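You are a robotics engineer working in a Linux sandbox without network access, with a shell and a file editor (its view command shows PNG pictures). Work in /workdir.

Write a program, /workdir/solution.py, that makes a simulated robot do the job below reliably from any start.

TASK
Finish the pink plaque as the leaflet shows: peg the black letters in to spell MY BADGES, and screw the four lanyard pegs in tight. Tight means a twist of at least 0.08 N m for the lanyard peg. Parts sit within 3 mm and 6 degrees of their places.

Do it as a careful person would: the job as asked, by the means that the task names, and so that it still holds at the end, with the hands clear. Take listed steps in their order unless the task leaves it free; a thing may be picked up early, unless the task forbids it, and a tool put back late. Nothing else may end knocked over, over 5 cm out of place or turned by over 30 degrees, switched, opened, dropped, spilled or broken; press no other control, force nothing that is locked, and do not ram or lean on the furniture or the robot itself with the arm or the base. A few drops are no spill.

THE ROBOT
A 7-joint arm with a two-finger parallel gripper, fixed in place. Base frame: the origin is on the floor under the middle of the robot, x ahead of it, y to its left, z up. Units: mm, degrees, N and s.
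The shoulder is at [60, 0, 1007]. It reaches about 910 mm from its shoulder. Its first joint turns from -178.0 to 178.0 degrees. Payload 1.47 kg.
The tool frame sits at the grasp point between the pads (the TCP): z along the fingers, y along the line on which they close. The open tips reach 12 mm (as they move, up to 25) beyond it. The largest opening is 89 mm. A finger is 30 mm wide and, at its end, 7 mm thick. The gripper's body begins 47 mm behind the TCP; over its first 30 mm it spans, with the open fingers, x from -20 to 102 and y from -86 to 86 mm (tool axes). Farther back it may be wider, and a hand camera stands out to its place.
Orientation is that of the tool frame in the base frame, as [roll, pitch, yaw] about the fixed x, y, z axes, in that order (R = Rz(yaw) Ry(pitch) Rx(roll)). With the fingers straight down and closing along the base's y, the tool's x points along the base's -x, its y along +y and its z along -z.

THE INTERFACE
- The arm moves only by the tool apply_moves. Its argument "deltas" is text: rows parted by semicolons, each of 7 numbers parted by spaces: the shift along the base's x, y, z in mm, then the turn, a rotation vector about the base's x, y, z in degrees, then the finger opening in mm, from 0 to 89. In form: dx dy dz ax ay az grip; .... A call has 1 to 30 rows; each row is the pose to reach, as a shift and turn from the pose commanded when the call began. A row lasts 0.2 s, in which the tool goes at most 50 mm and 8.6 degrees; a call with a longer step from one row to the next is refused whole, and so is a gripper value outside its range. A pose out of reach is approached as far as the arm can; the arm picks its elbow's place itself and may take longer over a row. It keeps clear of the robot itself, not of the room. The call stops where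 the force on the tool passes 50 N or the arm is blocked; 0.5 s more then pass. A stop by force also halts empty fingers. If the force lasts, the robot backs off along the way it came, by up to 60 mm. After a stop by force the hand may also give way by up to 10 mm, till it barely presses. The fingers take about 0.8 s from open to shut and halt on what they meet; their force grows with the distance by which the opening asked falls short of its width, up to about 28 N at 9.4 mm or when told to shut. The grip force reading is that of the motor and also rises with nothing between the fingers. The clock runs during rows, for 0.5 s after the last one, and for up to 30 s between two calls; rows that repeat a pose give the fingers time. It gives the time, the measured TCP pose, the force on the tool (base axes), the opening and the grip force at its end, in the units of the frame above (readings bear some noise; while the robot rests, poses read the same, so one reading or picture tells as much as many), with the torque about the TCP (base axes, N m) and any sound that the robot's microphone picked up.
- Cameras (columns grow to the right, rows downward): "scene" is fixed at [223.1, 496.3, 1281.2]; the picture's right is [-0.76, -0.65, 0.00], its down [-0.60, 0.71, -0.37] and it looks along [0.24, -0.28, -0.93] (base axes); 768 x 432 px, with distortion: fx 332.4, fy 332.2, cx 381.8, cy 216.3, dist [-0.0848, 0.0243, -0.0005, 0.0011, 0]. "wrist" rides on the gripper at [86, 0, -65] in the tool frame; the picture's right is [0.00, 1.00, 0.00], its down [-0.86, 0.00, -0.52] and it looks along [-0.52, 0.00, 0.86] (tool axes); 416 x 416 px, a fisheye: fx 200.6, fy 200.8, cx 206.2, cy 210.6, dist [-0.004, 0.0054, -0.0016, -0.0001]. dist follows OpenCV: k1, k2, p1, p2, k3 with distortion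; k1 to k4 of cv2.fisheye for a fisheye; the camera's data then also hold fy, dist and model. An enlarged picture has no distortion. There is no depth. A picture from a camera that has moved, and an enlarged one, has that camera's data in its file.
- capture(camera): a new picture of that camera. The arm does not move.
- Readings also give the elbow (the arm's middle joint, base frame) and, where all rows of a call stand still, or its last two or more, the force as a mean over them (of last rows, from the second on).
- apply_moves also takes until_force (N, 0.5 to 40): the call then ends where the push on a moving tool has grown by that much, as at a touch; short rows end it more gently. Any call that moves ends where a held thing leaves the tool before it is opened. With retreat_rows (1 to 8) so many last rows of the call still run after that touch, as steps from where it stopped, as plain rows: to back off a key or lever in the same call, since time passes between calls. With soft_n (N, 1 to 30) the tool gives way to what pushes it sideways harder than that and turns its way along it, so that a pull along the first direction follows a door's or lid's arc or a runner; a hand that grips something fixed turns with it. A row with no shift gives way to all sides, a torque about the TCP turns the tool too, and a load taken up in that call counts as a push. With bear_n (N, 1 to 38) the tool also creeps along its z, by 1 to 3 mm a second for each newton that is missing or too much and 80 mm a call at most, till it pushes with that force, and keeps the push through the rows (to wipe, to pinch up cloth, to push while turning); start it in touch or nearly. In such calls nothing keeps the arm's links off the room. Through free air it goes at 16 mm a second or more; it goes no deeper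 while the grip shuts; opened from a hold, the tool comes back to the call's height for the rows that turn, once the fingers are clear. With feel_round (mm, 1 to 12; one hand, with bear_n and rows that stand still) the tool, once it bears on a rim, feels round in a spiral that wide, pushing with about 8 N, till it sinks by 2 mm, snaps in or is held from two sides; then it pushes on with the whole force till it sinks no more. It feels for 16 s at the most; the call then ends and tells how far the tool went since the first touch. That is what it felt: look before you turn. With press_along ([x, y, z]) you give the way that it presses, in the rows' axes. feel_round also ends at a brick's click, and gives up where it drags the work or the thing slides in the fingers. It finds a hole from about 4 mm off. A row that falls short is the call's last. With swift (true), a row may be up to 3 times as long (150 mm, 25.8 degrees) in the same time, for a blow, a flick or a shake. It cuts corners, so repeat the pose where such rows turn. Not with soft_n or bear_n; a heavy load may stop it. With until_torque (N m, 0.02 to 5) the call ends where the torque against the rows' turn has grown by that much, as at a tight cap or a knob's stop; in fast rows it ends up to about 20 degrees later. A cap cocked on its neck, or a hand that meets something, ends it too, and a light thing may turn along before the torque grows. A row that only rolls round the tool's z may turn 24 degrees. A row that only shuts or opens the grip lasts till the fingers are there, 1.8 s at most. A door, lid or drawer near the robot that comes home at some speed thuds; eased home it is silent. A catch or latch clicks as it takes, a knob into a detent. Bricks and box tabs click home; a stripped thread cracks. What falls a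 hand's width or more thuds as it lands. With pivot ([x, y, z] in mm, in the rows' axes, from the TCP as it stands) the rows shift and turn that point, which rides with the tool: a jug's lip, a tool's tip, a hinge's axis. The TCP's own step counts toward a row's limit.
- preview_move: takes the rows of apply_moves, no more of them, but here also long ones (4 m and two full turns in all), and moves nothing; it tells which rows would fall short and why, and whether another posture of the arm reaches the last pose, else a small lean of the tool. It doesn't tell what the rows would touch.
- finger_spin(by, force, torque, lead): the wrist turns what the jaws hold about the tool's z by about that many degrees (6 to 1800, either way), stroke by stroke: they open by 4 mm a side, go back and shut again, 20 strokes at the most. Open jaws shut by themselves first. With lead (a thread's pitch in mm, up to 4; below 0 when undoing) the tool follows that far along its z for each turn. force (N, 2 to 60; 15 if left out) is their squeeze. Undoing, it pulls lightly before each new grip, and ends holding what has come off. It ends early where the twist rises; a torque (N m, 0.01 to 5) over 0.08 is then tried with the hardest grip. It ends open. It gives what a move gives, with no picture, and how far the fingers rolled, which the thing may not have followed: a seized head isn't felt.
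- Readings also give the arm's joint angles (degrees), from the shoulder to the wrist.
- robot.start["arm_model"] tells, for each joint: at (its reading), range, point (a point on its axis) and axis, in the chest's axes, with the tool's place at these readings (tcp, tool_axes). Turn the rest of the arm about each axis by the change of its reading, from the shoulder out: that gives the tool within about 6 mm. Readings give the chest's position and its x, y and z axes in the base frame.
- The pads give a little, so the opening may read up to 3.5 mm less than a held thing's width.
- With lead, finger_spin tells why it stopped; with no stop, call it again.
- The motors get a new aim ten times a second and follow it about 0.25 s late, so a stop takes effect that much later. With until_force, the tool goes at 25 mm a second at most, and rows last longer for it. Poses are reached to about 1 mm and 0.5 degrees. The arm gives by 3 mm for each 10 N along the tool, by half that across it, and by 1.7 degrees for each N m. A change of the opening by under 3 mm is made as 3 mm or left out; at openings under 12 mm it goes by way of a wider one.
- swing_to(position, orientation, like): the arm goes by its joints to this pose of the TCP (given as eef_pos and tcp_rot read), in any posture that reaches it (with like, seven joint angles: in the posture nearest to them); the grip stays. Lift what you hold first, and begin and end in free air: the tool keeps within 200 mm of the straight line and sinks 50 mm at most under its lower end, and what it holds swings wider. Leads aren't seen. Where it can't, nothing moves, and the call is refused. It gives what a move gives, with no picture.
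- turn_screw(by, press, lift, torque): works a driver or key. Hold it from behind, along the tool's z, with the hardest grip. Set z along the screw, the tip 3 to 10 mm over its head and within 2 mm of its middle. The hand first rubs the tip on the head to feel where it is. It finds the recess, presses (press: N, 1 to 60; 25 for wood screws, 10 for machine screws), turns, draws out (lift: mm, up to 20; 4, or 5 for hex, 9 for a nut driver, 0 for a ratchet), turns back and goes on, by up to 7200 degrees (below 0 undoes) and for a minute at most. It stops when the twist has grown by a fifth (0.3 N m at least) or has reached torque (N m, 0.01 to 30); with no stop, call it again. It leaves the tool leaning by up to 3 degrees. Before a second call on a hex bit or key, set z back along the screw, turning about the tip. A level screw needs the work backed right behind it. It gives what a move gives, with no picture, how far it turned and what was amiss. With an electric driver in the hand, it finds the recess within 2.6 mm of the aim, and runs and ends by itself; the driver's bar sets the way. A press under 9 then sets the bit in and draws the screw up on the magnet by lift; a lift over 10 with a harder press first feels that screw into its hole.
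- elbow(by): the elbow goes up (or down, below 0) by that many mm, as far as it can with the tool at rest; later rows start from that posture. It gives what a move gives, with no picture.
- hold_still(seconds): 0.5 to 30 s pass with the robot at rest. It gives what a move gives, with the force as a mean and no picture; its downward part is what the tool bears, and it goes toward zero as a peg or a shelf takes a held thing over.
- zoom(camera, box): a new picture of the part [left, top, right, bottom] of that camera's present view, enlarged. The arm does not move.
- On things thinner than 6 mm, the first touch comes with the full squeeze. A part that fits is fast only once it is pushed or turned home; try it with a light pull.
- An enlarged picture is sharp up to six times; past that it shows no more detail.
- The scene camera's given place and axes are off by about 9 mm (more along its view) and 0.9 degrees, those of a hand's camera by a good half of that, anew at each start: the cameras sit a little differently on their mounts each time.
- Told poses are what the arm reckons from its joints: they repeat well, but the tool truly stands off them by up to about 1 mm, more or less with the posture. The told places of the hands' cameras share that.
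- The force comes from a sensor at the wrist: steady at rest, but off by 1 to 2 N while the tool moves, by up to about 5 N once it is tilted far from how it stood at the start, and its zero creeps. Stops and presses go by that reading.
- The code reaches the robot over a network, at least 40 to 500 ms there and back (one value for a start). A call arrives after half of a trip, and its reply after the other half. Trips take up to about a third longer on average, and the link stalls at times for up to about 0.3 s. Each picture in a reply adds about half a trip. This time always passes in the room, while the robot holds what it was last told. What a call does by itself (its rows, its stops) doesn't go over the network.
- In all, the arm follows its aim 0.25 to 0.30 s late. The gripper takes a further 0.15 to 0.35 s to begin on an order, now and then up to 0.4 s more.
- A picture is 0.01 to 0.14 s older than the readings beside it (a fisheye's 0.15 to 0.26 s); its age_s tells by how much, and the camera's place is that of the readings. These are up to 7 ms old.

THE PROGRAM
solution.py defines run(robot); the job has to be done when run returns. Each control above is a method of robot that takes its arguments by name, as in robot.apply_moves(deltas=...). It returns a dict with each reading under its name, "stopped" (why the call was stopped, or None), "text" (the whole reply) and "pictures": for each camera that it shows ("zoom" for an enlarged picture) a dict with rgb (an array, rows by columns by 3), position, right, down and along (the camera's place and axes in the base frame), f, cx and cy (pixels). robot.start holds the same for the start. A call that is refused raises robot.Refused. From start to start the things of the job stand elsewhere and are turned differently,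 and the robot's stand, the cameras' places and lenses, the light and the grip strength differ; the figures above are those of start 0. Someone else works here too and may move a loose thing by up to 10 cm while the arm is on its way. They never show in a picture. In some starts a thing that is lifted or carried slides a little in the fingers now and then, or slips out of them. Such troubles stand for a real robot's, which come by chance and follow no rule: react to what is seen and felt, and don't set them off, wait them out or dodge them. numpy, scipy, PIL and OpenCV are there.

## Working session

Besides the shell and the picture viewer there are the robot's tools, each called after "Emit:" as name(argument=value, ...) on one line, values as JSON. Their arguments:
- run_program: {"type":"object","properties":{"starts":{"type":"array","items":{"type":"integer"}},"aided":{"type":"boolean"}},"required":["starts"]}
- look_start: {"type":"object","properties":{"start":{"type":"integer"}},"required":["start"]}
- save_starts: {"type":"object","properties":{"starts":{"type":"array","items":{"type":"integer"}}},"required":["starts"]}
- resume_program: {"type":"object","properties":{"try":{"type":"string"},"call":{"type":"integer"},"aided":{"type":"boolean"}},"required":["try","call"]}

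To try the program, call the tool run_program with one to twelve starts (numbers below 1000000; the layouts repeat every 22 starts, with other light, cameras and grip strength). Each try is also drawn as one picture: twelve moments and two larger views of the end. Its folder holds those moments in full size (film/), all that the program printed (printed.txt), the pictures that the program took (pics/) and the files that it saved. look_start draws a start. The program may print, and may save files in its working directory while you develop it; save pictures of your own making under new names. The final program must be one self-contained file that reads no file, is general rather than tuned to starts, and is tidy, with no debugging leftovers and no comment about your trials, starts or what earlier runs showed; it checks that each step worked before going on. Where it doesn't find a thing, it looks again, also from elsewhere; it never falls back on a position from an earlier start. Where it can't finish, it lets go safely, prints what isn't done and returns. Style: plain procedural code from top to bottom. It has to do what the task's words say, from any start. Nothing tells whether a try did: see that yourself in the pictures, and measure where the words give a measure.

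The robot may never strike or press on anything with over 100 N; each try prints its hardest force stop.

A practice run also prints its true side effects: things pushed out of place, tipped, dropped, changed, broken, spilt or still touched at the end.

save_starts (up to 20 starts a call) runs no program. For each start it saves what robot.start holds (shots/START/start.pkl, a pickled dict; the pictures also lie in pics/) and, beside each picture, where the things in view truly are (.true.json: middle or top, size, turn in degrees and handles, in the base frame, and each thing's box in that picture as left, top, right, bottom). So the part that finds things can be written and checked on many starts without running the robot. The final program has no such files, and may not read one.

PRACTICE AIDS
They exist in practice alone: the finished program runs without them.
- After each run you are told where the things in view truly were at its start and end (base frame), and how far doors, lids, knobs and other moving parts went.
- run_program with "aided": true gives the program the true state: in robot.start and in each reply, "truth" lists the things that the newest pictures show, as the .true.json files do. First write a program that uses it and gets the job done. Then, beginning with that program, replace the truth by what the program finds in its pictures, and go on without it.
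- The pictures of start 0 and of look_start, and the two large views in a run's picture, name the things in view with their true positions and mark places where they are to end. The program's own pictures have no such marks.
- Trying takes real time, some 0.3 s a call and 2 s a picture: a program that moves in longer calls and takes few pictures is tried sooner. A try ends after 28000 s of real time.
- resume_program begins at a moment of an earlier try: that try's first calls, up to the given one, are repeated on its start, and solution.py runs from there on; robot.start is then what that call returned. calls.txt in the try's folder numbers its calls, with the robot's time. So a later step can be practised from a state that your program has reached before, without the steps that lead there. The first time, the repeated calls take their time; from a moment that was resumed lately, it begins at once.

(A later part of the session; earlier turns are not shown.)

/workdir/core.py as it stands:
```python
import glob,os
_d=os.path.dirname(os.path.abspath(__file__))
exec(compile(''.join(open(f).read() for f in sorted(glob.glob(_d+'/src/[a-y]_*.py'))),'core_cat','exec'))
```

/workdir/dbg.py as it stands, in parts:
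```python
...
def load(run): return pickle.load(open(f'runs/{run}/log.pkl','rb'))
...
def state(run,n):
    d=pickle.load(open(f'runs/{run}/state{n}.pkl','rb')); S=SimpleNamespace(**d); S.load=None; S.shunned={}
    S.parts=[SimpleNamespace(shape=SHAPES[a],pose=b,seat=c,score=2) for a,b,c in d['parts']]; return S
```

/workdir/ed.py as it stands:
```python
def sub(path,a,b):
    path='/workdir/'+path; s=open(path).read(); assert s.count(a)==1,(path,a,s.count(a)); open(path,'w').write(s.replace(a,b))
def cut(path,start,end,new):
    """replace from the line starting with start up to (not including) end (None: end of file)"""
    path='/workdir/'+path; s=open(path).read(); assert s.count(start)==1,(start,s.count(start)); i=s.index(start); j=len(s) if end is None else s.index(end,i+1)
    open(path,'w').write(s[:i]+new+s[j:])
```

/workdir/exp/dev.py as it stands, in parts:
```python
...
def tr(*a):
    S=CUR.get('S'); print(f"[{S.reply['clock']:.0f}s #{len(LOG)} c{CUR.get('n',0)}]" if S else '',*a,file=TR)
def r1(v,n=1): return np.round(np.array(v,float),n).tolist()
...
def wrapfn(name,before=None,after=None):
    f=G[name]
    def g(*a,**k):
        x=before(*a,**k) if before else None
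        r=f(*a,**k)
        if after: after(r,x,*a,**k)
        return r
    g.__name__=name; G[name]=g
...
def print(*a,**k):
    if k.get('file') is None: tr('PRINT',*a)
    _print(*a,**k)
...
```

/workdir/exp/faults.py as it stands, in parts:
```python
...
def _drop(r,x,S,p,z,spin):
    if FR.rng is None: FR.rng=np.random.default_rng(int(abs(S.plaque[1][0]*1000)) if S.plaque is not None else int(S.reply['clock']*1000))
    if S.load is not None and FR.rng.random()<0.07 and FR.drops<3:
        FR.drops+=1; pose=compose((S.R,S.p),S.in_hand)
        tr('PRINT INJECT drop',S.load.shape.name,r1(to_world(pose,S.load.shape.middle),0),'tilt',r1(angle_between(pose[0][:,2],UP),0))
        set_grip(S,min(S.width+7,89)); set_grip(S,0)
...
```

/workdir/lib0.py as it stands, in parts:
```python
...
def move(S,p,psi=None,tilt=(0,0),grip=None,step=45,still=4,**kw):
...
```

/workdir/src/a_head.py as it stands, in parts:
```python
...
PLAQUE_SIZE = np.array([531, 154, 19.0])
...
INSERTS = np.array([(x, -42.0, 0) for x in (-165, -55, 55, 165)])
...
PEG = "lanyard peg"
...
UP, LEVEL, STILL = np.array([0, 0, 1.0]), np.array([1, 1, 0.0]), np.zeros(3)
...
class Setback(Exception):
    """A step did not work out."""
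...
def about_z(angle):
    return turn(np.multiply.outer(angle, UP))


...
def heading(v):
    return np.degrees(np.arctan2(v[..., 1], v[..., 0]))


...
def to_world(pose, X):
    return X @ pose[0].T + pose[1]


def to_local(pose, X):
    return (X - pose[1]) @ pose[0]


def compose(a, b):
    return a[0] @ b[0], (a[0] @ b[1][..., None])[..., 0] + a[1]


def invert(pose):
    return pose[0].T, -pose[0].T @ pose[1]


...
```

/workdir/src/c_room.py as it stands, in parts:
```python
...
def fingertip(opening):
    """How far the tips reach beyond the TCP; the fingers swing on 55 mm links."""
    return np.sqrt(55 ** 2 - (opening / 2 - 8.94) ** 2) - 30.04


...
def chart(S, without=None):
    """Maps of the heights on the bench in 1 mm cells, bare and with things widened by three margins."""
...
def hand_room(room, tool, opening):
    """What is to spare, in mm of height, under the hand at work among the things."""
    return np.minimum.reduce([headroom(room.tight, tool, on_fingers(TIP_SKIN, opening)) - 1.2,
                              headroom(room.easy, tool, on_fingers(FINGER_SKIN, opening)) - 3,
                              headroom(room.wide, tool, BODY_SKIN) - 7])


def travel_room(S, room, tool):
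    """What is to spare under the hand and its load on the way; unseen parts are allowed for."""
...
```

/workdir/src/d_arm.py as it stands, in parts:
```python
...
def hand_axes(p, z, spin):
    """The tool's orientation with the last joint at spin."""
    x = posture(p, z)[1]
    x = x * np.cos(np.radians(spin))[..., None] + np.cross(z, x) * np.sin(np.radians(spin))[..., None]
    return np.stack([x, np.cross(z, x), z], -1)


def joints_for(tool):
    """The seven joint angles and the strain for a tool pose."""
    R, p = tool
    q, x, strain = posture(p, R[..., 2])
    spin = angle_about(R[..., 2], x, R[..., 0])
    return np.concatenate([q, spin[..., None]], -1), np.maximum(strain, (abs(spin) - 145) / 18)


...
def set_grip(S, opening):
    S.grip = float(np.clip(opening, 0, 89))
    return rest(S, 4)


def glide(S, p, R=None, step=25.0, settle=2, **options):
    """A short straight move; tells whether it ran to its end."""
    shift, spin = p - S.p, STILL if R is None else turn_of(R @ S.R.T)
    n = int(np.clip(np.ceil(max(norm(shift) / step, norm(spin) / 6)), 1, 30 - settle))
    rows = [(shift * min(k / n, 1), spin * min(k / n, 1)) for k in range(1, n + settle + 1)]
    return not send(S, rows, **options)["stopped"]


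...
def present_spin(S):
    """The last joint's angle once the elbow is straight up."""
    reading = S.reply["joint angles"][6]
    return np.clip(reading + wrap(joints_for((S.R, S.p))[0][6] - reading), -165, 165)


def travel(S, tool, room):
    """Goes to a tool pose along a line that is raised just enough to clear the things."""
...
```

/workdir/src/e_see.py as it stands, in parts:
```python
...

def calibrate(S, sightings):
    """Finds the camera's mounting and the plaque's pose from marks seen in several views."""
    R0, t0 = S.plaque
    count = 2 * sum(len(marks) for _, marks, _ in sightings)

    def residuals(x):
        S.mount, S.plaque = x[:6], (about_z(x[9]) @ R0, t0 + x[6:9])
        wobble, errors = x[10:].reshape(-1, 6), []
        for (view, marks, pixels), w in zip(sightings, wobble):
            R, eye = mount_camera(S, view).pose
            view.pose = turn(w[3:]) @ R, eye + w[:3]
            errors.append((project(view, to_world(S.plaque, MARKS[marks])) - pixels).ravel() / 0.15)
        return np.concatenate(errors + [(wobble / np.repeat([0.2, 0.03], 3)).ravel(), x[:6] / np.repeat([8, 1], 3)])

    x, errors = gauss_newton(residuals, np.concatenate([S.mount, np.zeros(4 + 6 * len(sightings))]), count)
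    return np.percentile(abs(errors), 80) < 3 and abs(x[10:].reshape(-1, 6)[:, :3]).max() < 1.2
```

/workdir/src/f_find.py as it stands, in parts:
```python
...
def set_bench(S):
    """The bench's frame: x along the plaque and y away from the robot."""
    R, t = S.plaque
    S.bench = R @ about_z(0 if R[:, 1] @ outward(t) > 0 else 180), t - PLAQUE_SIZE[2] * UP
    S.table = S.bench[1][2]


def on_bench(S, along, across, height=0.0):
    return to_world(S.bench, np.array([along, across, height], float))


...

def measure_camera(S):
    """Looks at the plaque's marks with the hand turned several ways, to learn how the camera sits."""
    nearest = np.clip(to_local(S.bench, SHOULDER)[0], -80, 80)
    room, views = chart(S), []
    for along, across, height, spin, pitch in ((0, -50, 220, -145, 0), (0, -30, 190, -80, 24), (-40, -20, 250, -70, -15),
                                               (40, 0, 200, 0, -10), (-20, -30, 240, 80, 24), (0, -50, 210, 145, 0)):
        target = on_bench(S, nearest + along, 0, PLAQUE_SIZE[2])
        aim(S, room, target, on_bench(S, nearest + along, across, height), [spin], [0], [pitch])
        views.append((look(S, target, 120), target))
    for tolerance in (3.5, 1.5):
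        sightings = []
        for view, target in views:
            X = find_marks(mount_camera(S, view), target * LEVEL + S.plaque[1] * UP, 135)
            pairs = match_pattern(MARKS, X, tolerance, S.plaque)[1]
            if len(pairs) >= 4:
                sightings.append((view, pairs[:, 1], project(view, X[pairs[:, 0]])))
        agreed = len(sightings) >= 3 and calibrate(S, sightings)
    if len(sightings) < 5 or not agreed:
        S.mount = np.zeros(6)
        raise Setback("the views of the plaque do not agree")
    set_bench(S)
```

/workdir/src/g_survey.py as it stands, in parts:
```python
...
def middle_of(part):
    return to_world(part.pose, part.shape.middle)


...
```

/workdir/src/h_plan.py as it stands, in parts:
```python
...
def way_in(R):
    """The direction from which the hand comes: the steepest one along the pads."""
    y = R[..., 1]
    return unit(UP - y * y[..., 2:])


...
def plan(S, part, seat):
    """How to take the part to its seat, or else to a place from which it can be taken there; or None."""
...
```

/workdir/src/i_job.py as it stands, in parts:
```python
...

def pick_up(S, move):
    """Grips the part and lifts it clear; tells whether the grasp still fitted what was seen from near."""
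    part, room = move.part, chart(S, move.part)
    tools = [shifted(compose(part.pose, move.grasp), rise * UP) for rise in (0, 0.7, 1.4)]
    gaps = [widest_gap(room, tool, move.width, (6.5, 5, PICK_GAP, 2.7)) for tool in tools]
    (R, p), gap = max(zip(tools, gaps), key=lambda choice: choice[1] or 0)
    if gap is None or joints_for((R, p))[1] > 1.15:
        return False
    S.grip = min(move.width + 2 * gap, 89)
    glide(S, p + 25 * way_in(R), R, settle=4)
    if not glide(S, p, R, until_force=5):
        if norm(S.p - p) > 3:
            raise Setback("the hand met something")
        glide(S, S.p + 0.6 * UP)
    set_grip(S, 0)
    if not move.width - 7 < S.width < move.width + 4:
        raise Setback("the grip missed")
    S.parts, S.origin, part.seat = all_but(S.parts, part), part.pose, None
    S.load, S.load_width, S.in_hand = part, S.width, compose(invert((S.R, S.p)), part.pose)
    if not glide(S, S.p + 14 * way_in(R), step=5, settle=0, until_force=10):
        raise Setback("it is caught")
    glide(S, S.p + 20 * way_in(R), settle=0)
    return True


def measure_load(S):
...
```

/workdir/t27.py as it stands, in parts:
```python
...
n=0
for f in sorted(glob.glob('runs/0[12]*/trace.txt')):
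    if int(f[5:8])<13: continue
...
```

```bash
cd /workdir; export OMP_NUM_THREADS=1; cat > t28.py <<'E'
from dbg import *
import re
rows=[]
for f in sorted(glob.glob('runs/0[12]*/trace.txt')):
    L=open(f).read().splitlines()
    for i,l in enumerate(L):
        if 'INJECT drop' in l:
            try: S=state(f[5:-10],1)
            except Exception: continue
            X=np.array(eval(l[l.rindex('['):l.rindex(']')+1])); b=to_local(S.bench,X)
            rows.append(('peg' in l,round(b[1]),round(b[0]),round(b[2]),l.split()[-1],any('thud' in k for k in L[i:i+4]),f[5:-10]))
for r in sorted(rows):
    if r[0] and r[1]<-60: print(r[1:])
print('pegs over plaque',sum(r[0] and r[1]>=-60 for r in rows),sum(r[0] and r[1]>=-60 and r[5] for r in rows))
print('letters',sum(not r[0] for r in rows),'front',sum(not r[0] and r[1]<-110 for r in rows),'lost',sum(not r[0] and r[5] for r in rows))
E
python3 t28.py
```

```text
(-222, 85, 77, '67.0', True, '018_start33')
(-222, 86, 78, '68.0', True, '020_start77')
(-200, 162, 76, '67.0', False, '023_start92')
(-199, 162, 75, '67.0', False, '019_start48')
(-193, 119, 58, '87.0', True, '019_start48')
(-189, 185, 58, '82.0', False, '020_start86')
(-180, -211, 59, '82.0', False, '020_start80')
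(-180, 187, 58, '82.0', False, '020_start71')
(-177, 92, 75, '50.0', False, '018_start32')
(-163, 145, 75, '66.0', False, '019_start54')
(-160, 73, 76, '49.0', False, '018_start32')
(-157, 118, 62, '82.0', False, '023_start89')
(-155, 75, 68, '52.0', False, '019_start44')
(-154, 158, 78, '67.0', True, '018_start40')
(-144, 224, 58, '82.0', False, '023_start103')
(-128, 89, 75, '34.0', False, '023_start100')
(-118, 299, 59, '85.0', False, '019_start45')
(-116, 130, 76, '51.0', False, '020_start83')
(-115, 167, 74, '39.0', False, '023_start97')
(-108, 167, 77, '51.0', False, '021_start74')
(-105, 37, 79, '25.0', False, '019_start54')
(-103, 130, 75, '50.0', False, '023_start88')
(-102, -158, 78, '53.0', False, '018_start40')
(-100, 39, 76, '30.0', False, '018_start27')
(-99, 166, 80, '65.0', False, '018_start35')
(-91, -148, 78, '33.0', False, '023_start100')
(-88, -60, 79, '22.0', False, '020_start80')
(-80, -70, 78, '18.0', False, '020_start81')
(-78, 164, 78, '15.0', False, '020_start86')
(-76, 77, 81, '0.0', False, '023_start91')
(-73, 124, 59, '80.0', False, '019_start58')
(-71, 36, 72, '55.0', False, '018_start32')
(-64, -107, 78, '17.0', False, '019_start45')
pegs over plaque 13 0
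letters 131 front 30 lost 0
```

```bash
cd /workdir; export OMP_NUM_THREADS=1 OPENBLAS_NUM_THREADS=1; cat > p.py <<'E'
from ed import sub
sub('src/i_job.py','''def pick_up(S, move):''','''def carry_inward(S, room):
    """Takes the load straight away from the bench's edge, over which it could roll if it slipped."""
    across = to_local(S.bench, to_world(compose((S.R, S.p), S.in_hand), S.load.shape.middle))[1]
    line = S.p + np.outer(np.arange(0, max(-across - PLAQUE_SIZE[1] / 2, 1), 10), S.bench[0][:, 1])
    tools = np.tile(S.R, (len(line), 1, 1)), line
    line[:, 2] -= min(travel_room(S, room, tools).min(), 0)
    reached = np.cumprod(joints_for(tools)[1] < 1.05).sum()
    if reached > 1:
        glide(S, line[0], settle=0)
        glide(S, line[reached - 1], settle=0)


def pick_up(S, move):''')
sub('src/i_job.py','''    glide(S, S.p + 20 * way_in(R), settle=0)
    return True''','''    glide(S, S.p + 20 * way_in(R), settle=0)
    if part.shape.name == PEG:
        carry_inward(S, room)
    return True''')
sub('src/e_see.py','''def calibrate(S, sightings):
    """Finds the camera's mounting and the plaque's pose from marks seen in several views."""''','''def calibrate(S, sightings, felt=None):
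    """Finds the camera's mounting and the plaque's pose from marks seen in several views, and from its felt height."""''')
sub('src/e_see.py','''        return np.concatenate(errors + [(wobble''','''        if felt is not None:
            errors.append([(S.plaque[1][2] - felt) / 0.3])
        return np.concatenate(errors + [(wobble''')
sub('src/f_find.py','''def measure_camera(S):''','''def feel_height(S, room, spot):
    """The height of the surface at about this spot, felt with the shut fingers; None if it is not near."""
    p = spot + (fingertip(0) + 9) * UP
    set_grip(S, 0)
    travel(S, (hand_axes(p, -UP, present_spin(S)), p), room)
    touched = not glide(S, p - 16 * UP, step=2, until_force=2.5)
    height = S.p[2] - fingertip(0)
    glide(S, p + 40 * UP)
    return height if touched and abs(height - spot[2]) < 6 else None


def measure_camera(S):''')
sub('src/f_find.py','''        raise Setback("the views of the plaque do not agree")
    set_bench(S)''','''        raise Setback("the views of the plaque do not agree")
    calibrate(S, sightings, feel_height(S, room, on_bench(S, nearest, -15) * LEVEL + S.plaque[1] * UP))
    set_bench(S)''')
E
python3 p.py; cat > exp/channel.py <<'E'


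# ---- dev fault injection: pegs laid along the channel between the plaque and the strip
FR=SimpleNamespace(rng=None,pegs=0)
def _chan(r,x0,S,move):
    if FR.rng is None: FR.rng=np.random.default_rng(int(abs(S.plaque[1][0]*1000)))
    if not r or S.load is None or S.load.shape.name!=PEG or 'strip' not in S.racks or FR.pegs>=1: return
    now=compose((S.R,S.p),S.in_hand); axis=now[0][:,2]
    if abs(axis[2])>0.3 or move.width>30: return
    pose,c=S.racks['strip']; X=to_local(S.bench,c@pose[0][:,:2].T+pose[1]); X=X[np.argsort(-X[:,1])[:2]]; X=X[np.argsort(X[:,0])]
    xs=np.arange(-200,201,20.); gaps=-77-np.interp(xs,X[:,0],X[:,1]); want=FR.rng.uniform(26,36); room=chart(S)
    for k in np.argsort(abs(gaps-want))[:6]:
        for flip in FR.rng.permutation([0,180]):
            R=about_z(heading(S.bench[0][:,0])+flip-heading(axis))@now[0]; mid=on_bench(S,xs[k],-77-gaps[k]/2,19+13+8)
            tool=compose((R,mid-R@S.load.shape.middle),invert(S.in_hand))
            if joints_for(tool)[1]<1 and hand_room(room,tool,np.float64(36))>0:
                FR.pegs+=1; travel(S,tool,room)
                tr('PRINT INJECT channel',xs[k],'gap',r1(gaps[k],0))
                set_grip(S,min(S.width+7,89)); set_grip(S,0); return
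wrapfn('pick_up',None,_chan)
wrapfn('plan_widening',None,lambda r,x,S,part: tr('PUSH widening',r1(to_local(S.bench,middle_of(part))),r and (r1(to_local(S.bench,r[0][1])),r1(r[1]))))
E
cat >> exp/dev.py <<'E'
wrapfn('feel_height',None,lambda r,x,S,room,spot: tr('felt',r and r1(r,2),'seen',r1(spot[2],2)))
wrapfn('carry_inward',lambda S,room:S.p,lambda r,x,S,room: tr('  inward',r1(to_local(S.bench,x),0),r1(to_local(S.bench,S.p),0)))
E
./build.sh exp/dev.py exp/channel.py; cat > t29.py <<'E'
from dbg import *
import core
class Rb:
    pass
# dry check of carry_inward with glide replaced
for run in open('layouts.txt').read().split()[:22:3]:
    S=state(run,1); S.parts=[p for p in S.parts if p.shape.name==PEG]
    for part in list(S.parts):
        m=core.plan(S,part,INSERTS[0])
        if not m: continue
        S.R,S.p=compose(part.pose,m.grasp); S.in_hand=invert(m.grasp); S.p=S.p+34*way_in(S.R); S.load=part; S.width=m.width
        out=[]; core.glide=lambda S,p,**k: out.append(to_local(S.bench,p).round())
        core.carry_inward(S,chart(S,part)); print(run,to_local(S.bench,S.p).round(),out); S.load=None
E
timeout 550 python3 t29.py
```

```text
1958 solution.py
019_start44 [ 269. -217.   64.] [array([ 269., -217.,   76.]), array([269., -87.,  76.])]
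019_start44 [ 238. -228.   68.] [array([ 238., -228.,   81.]), array([238., -98.,  81.])]
019_start44 [ 394. -152.   62.] [array([ 394., -152.,   75.]), array([394., -92.,  75.])]
019_start44 [ 361. -203.   68.] [array([ 361., -203.,   80.]), array([361., -83.,  80.])]
020_start69 [ 168. -284.   64.] [array([ 168., -284.,   78.]), array([ 168., -134.,   78.])]
020_start69 [ 226. -249.   64.] [array([ 226., -249.,   76.]), array([226., -79.,  76.])]
020_start69 [ 334. -146.   98.] [array([ 334., -146.,  104.]), array([ 334., -106.,  104.])]
020_start69 [ 333. -196.   99.] [array([ 333., -196.,  126.]), array([ 333., -126.,  126.])]
020_start72 [  79. -220.   69.] [array([  79., -220.,   81.]), array([ 79., -70.,  81.])]
020_start72 [ 242. -214.   64.] [array([ 242., -214.,   77.]), array([242., -84.,  77.])]
020_start72 [318. -40.  67.] []
020_start72 [333.  76.  67.] []
020_start75 [ 162. -217.   65.] [array([ 162., -217.,   78.]), array([162., -77.,  78.])]
020_start75 [ 276. -214.   64.] [array([ 276., -214.,   76.]), array([276., -74.,  76.])]
020_start75 [ 374. -210.   64.] [array([ 374., -210.,   76.]), array([ 374., -100.,   76.])]
020_start75 [313.  62.  63.] []
019_start56 [ 122. -256.   66.] [array([ 122., -256.,   77.]), array([122., -86.,  77.])]
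019_start56 [ 296. -253.   65.] [array([ 296., -253.,   78.]), array([296., -73.,  78.])]
019_start56 [325. -75.  64.] []
019_start56 [ 338. -167.   62.] [array([ 338., -167.,   75.]), array([338., -87.,  75.])]
020_start81 [  73. -229.   68.] [array([  73., -229.,   81.]), array([ 73., -79.,  81.])]
020_start81 [ 371. -197.   62.] [array([ 371., -197.,   75.]), array([371., -87.,  75.])]
020_start81 [ 323. -226.   64.] [array([ 323., -226.,   76.]), array([ 323., -216.,   76.])]
020_start81 [ 410. -111.   62.] [array([ 410., -111.,   75.]), array([410., -71.,  75.])]
019_start62 [ 365. -217.   64.] [array([ 365., -217.,   77.]), array([365., -67.,  77.])]
019_start62 [ 429. -157.   66.] [array([ 429., -157.,   81.]), array([429., -77.,  81.])]
019_start62 [394.  27.  66.] []
019_start62 [358. 114.  63.] []
018_start43 [ 309. -142.   62.] [array([ 309., -142.,   75.]), array([309., -92.,  75.])]
018_start43 [ 440. -154.   62.] [array([ 440., -154.,   74.]), array([ 440., -124.,   74.])]
018_start43 [ 338. -270.   66.] [array([ 338., -270.,   82.]), array([ 338., -160.,   82.])]
018_start43 [ 415. -120.   64.] [array([ 415., -120.,   76.]), array([ 415., -100.,   76.])]
```

```bash
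cd /workdir; cp -r src old/src_025
```

```text
(no output)
```

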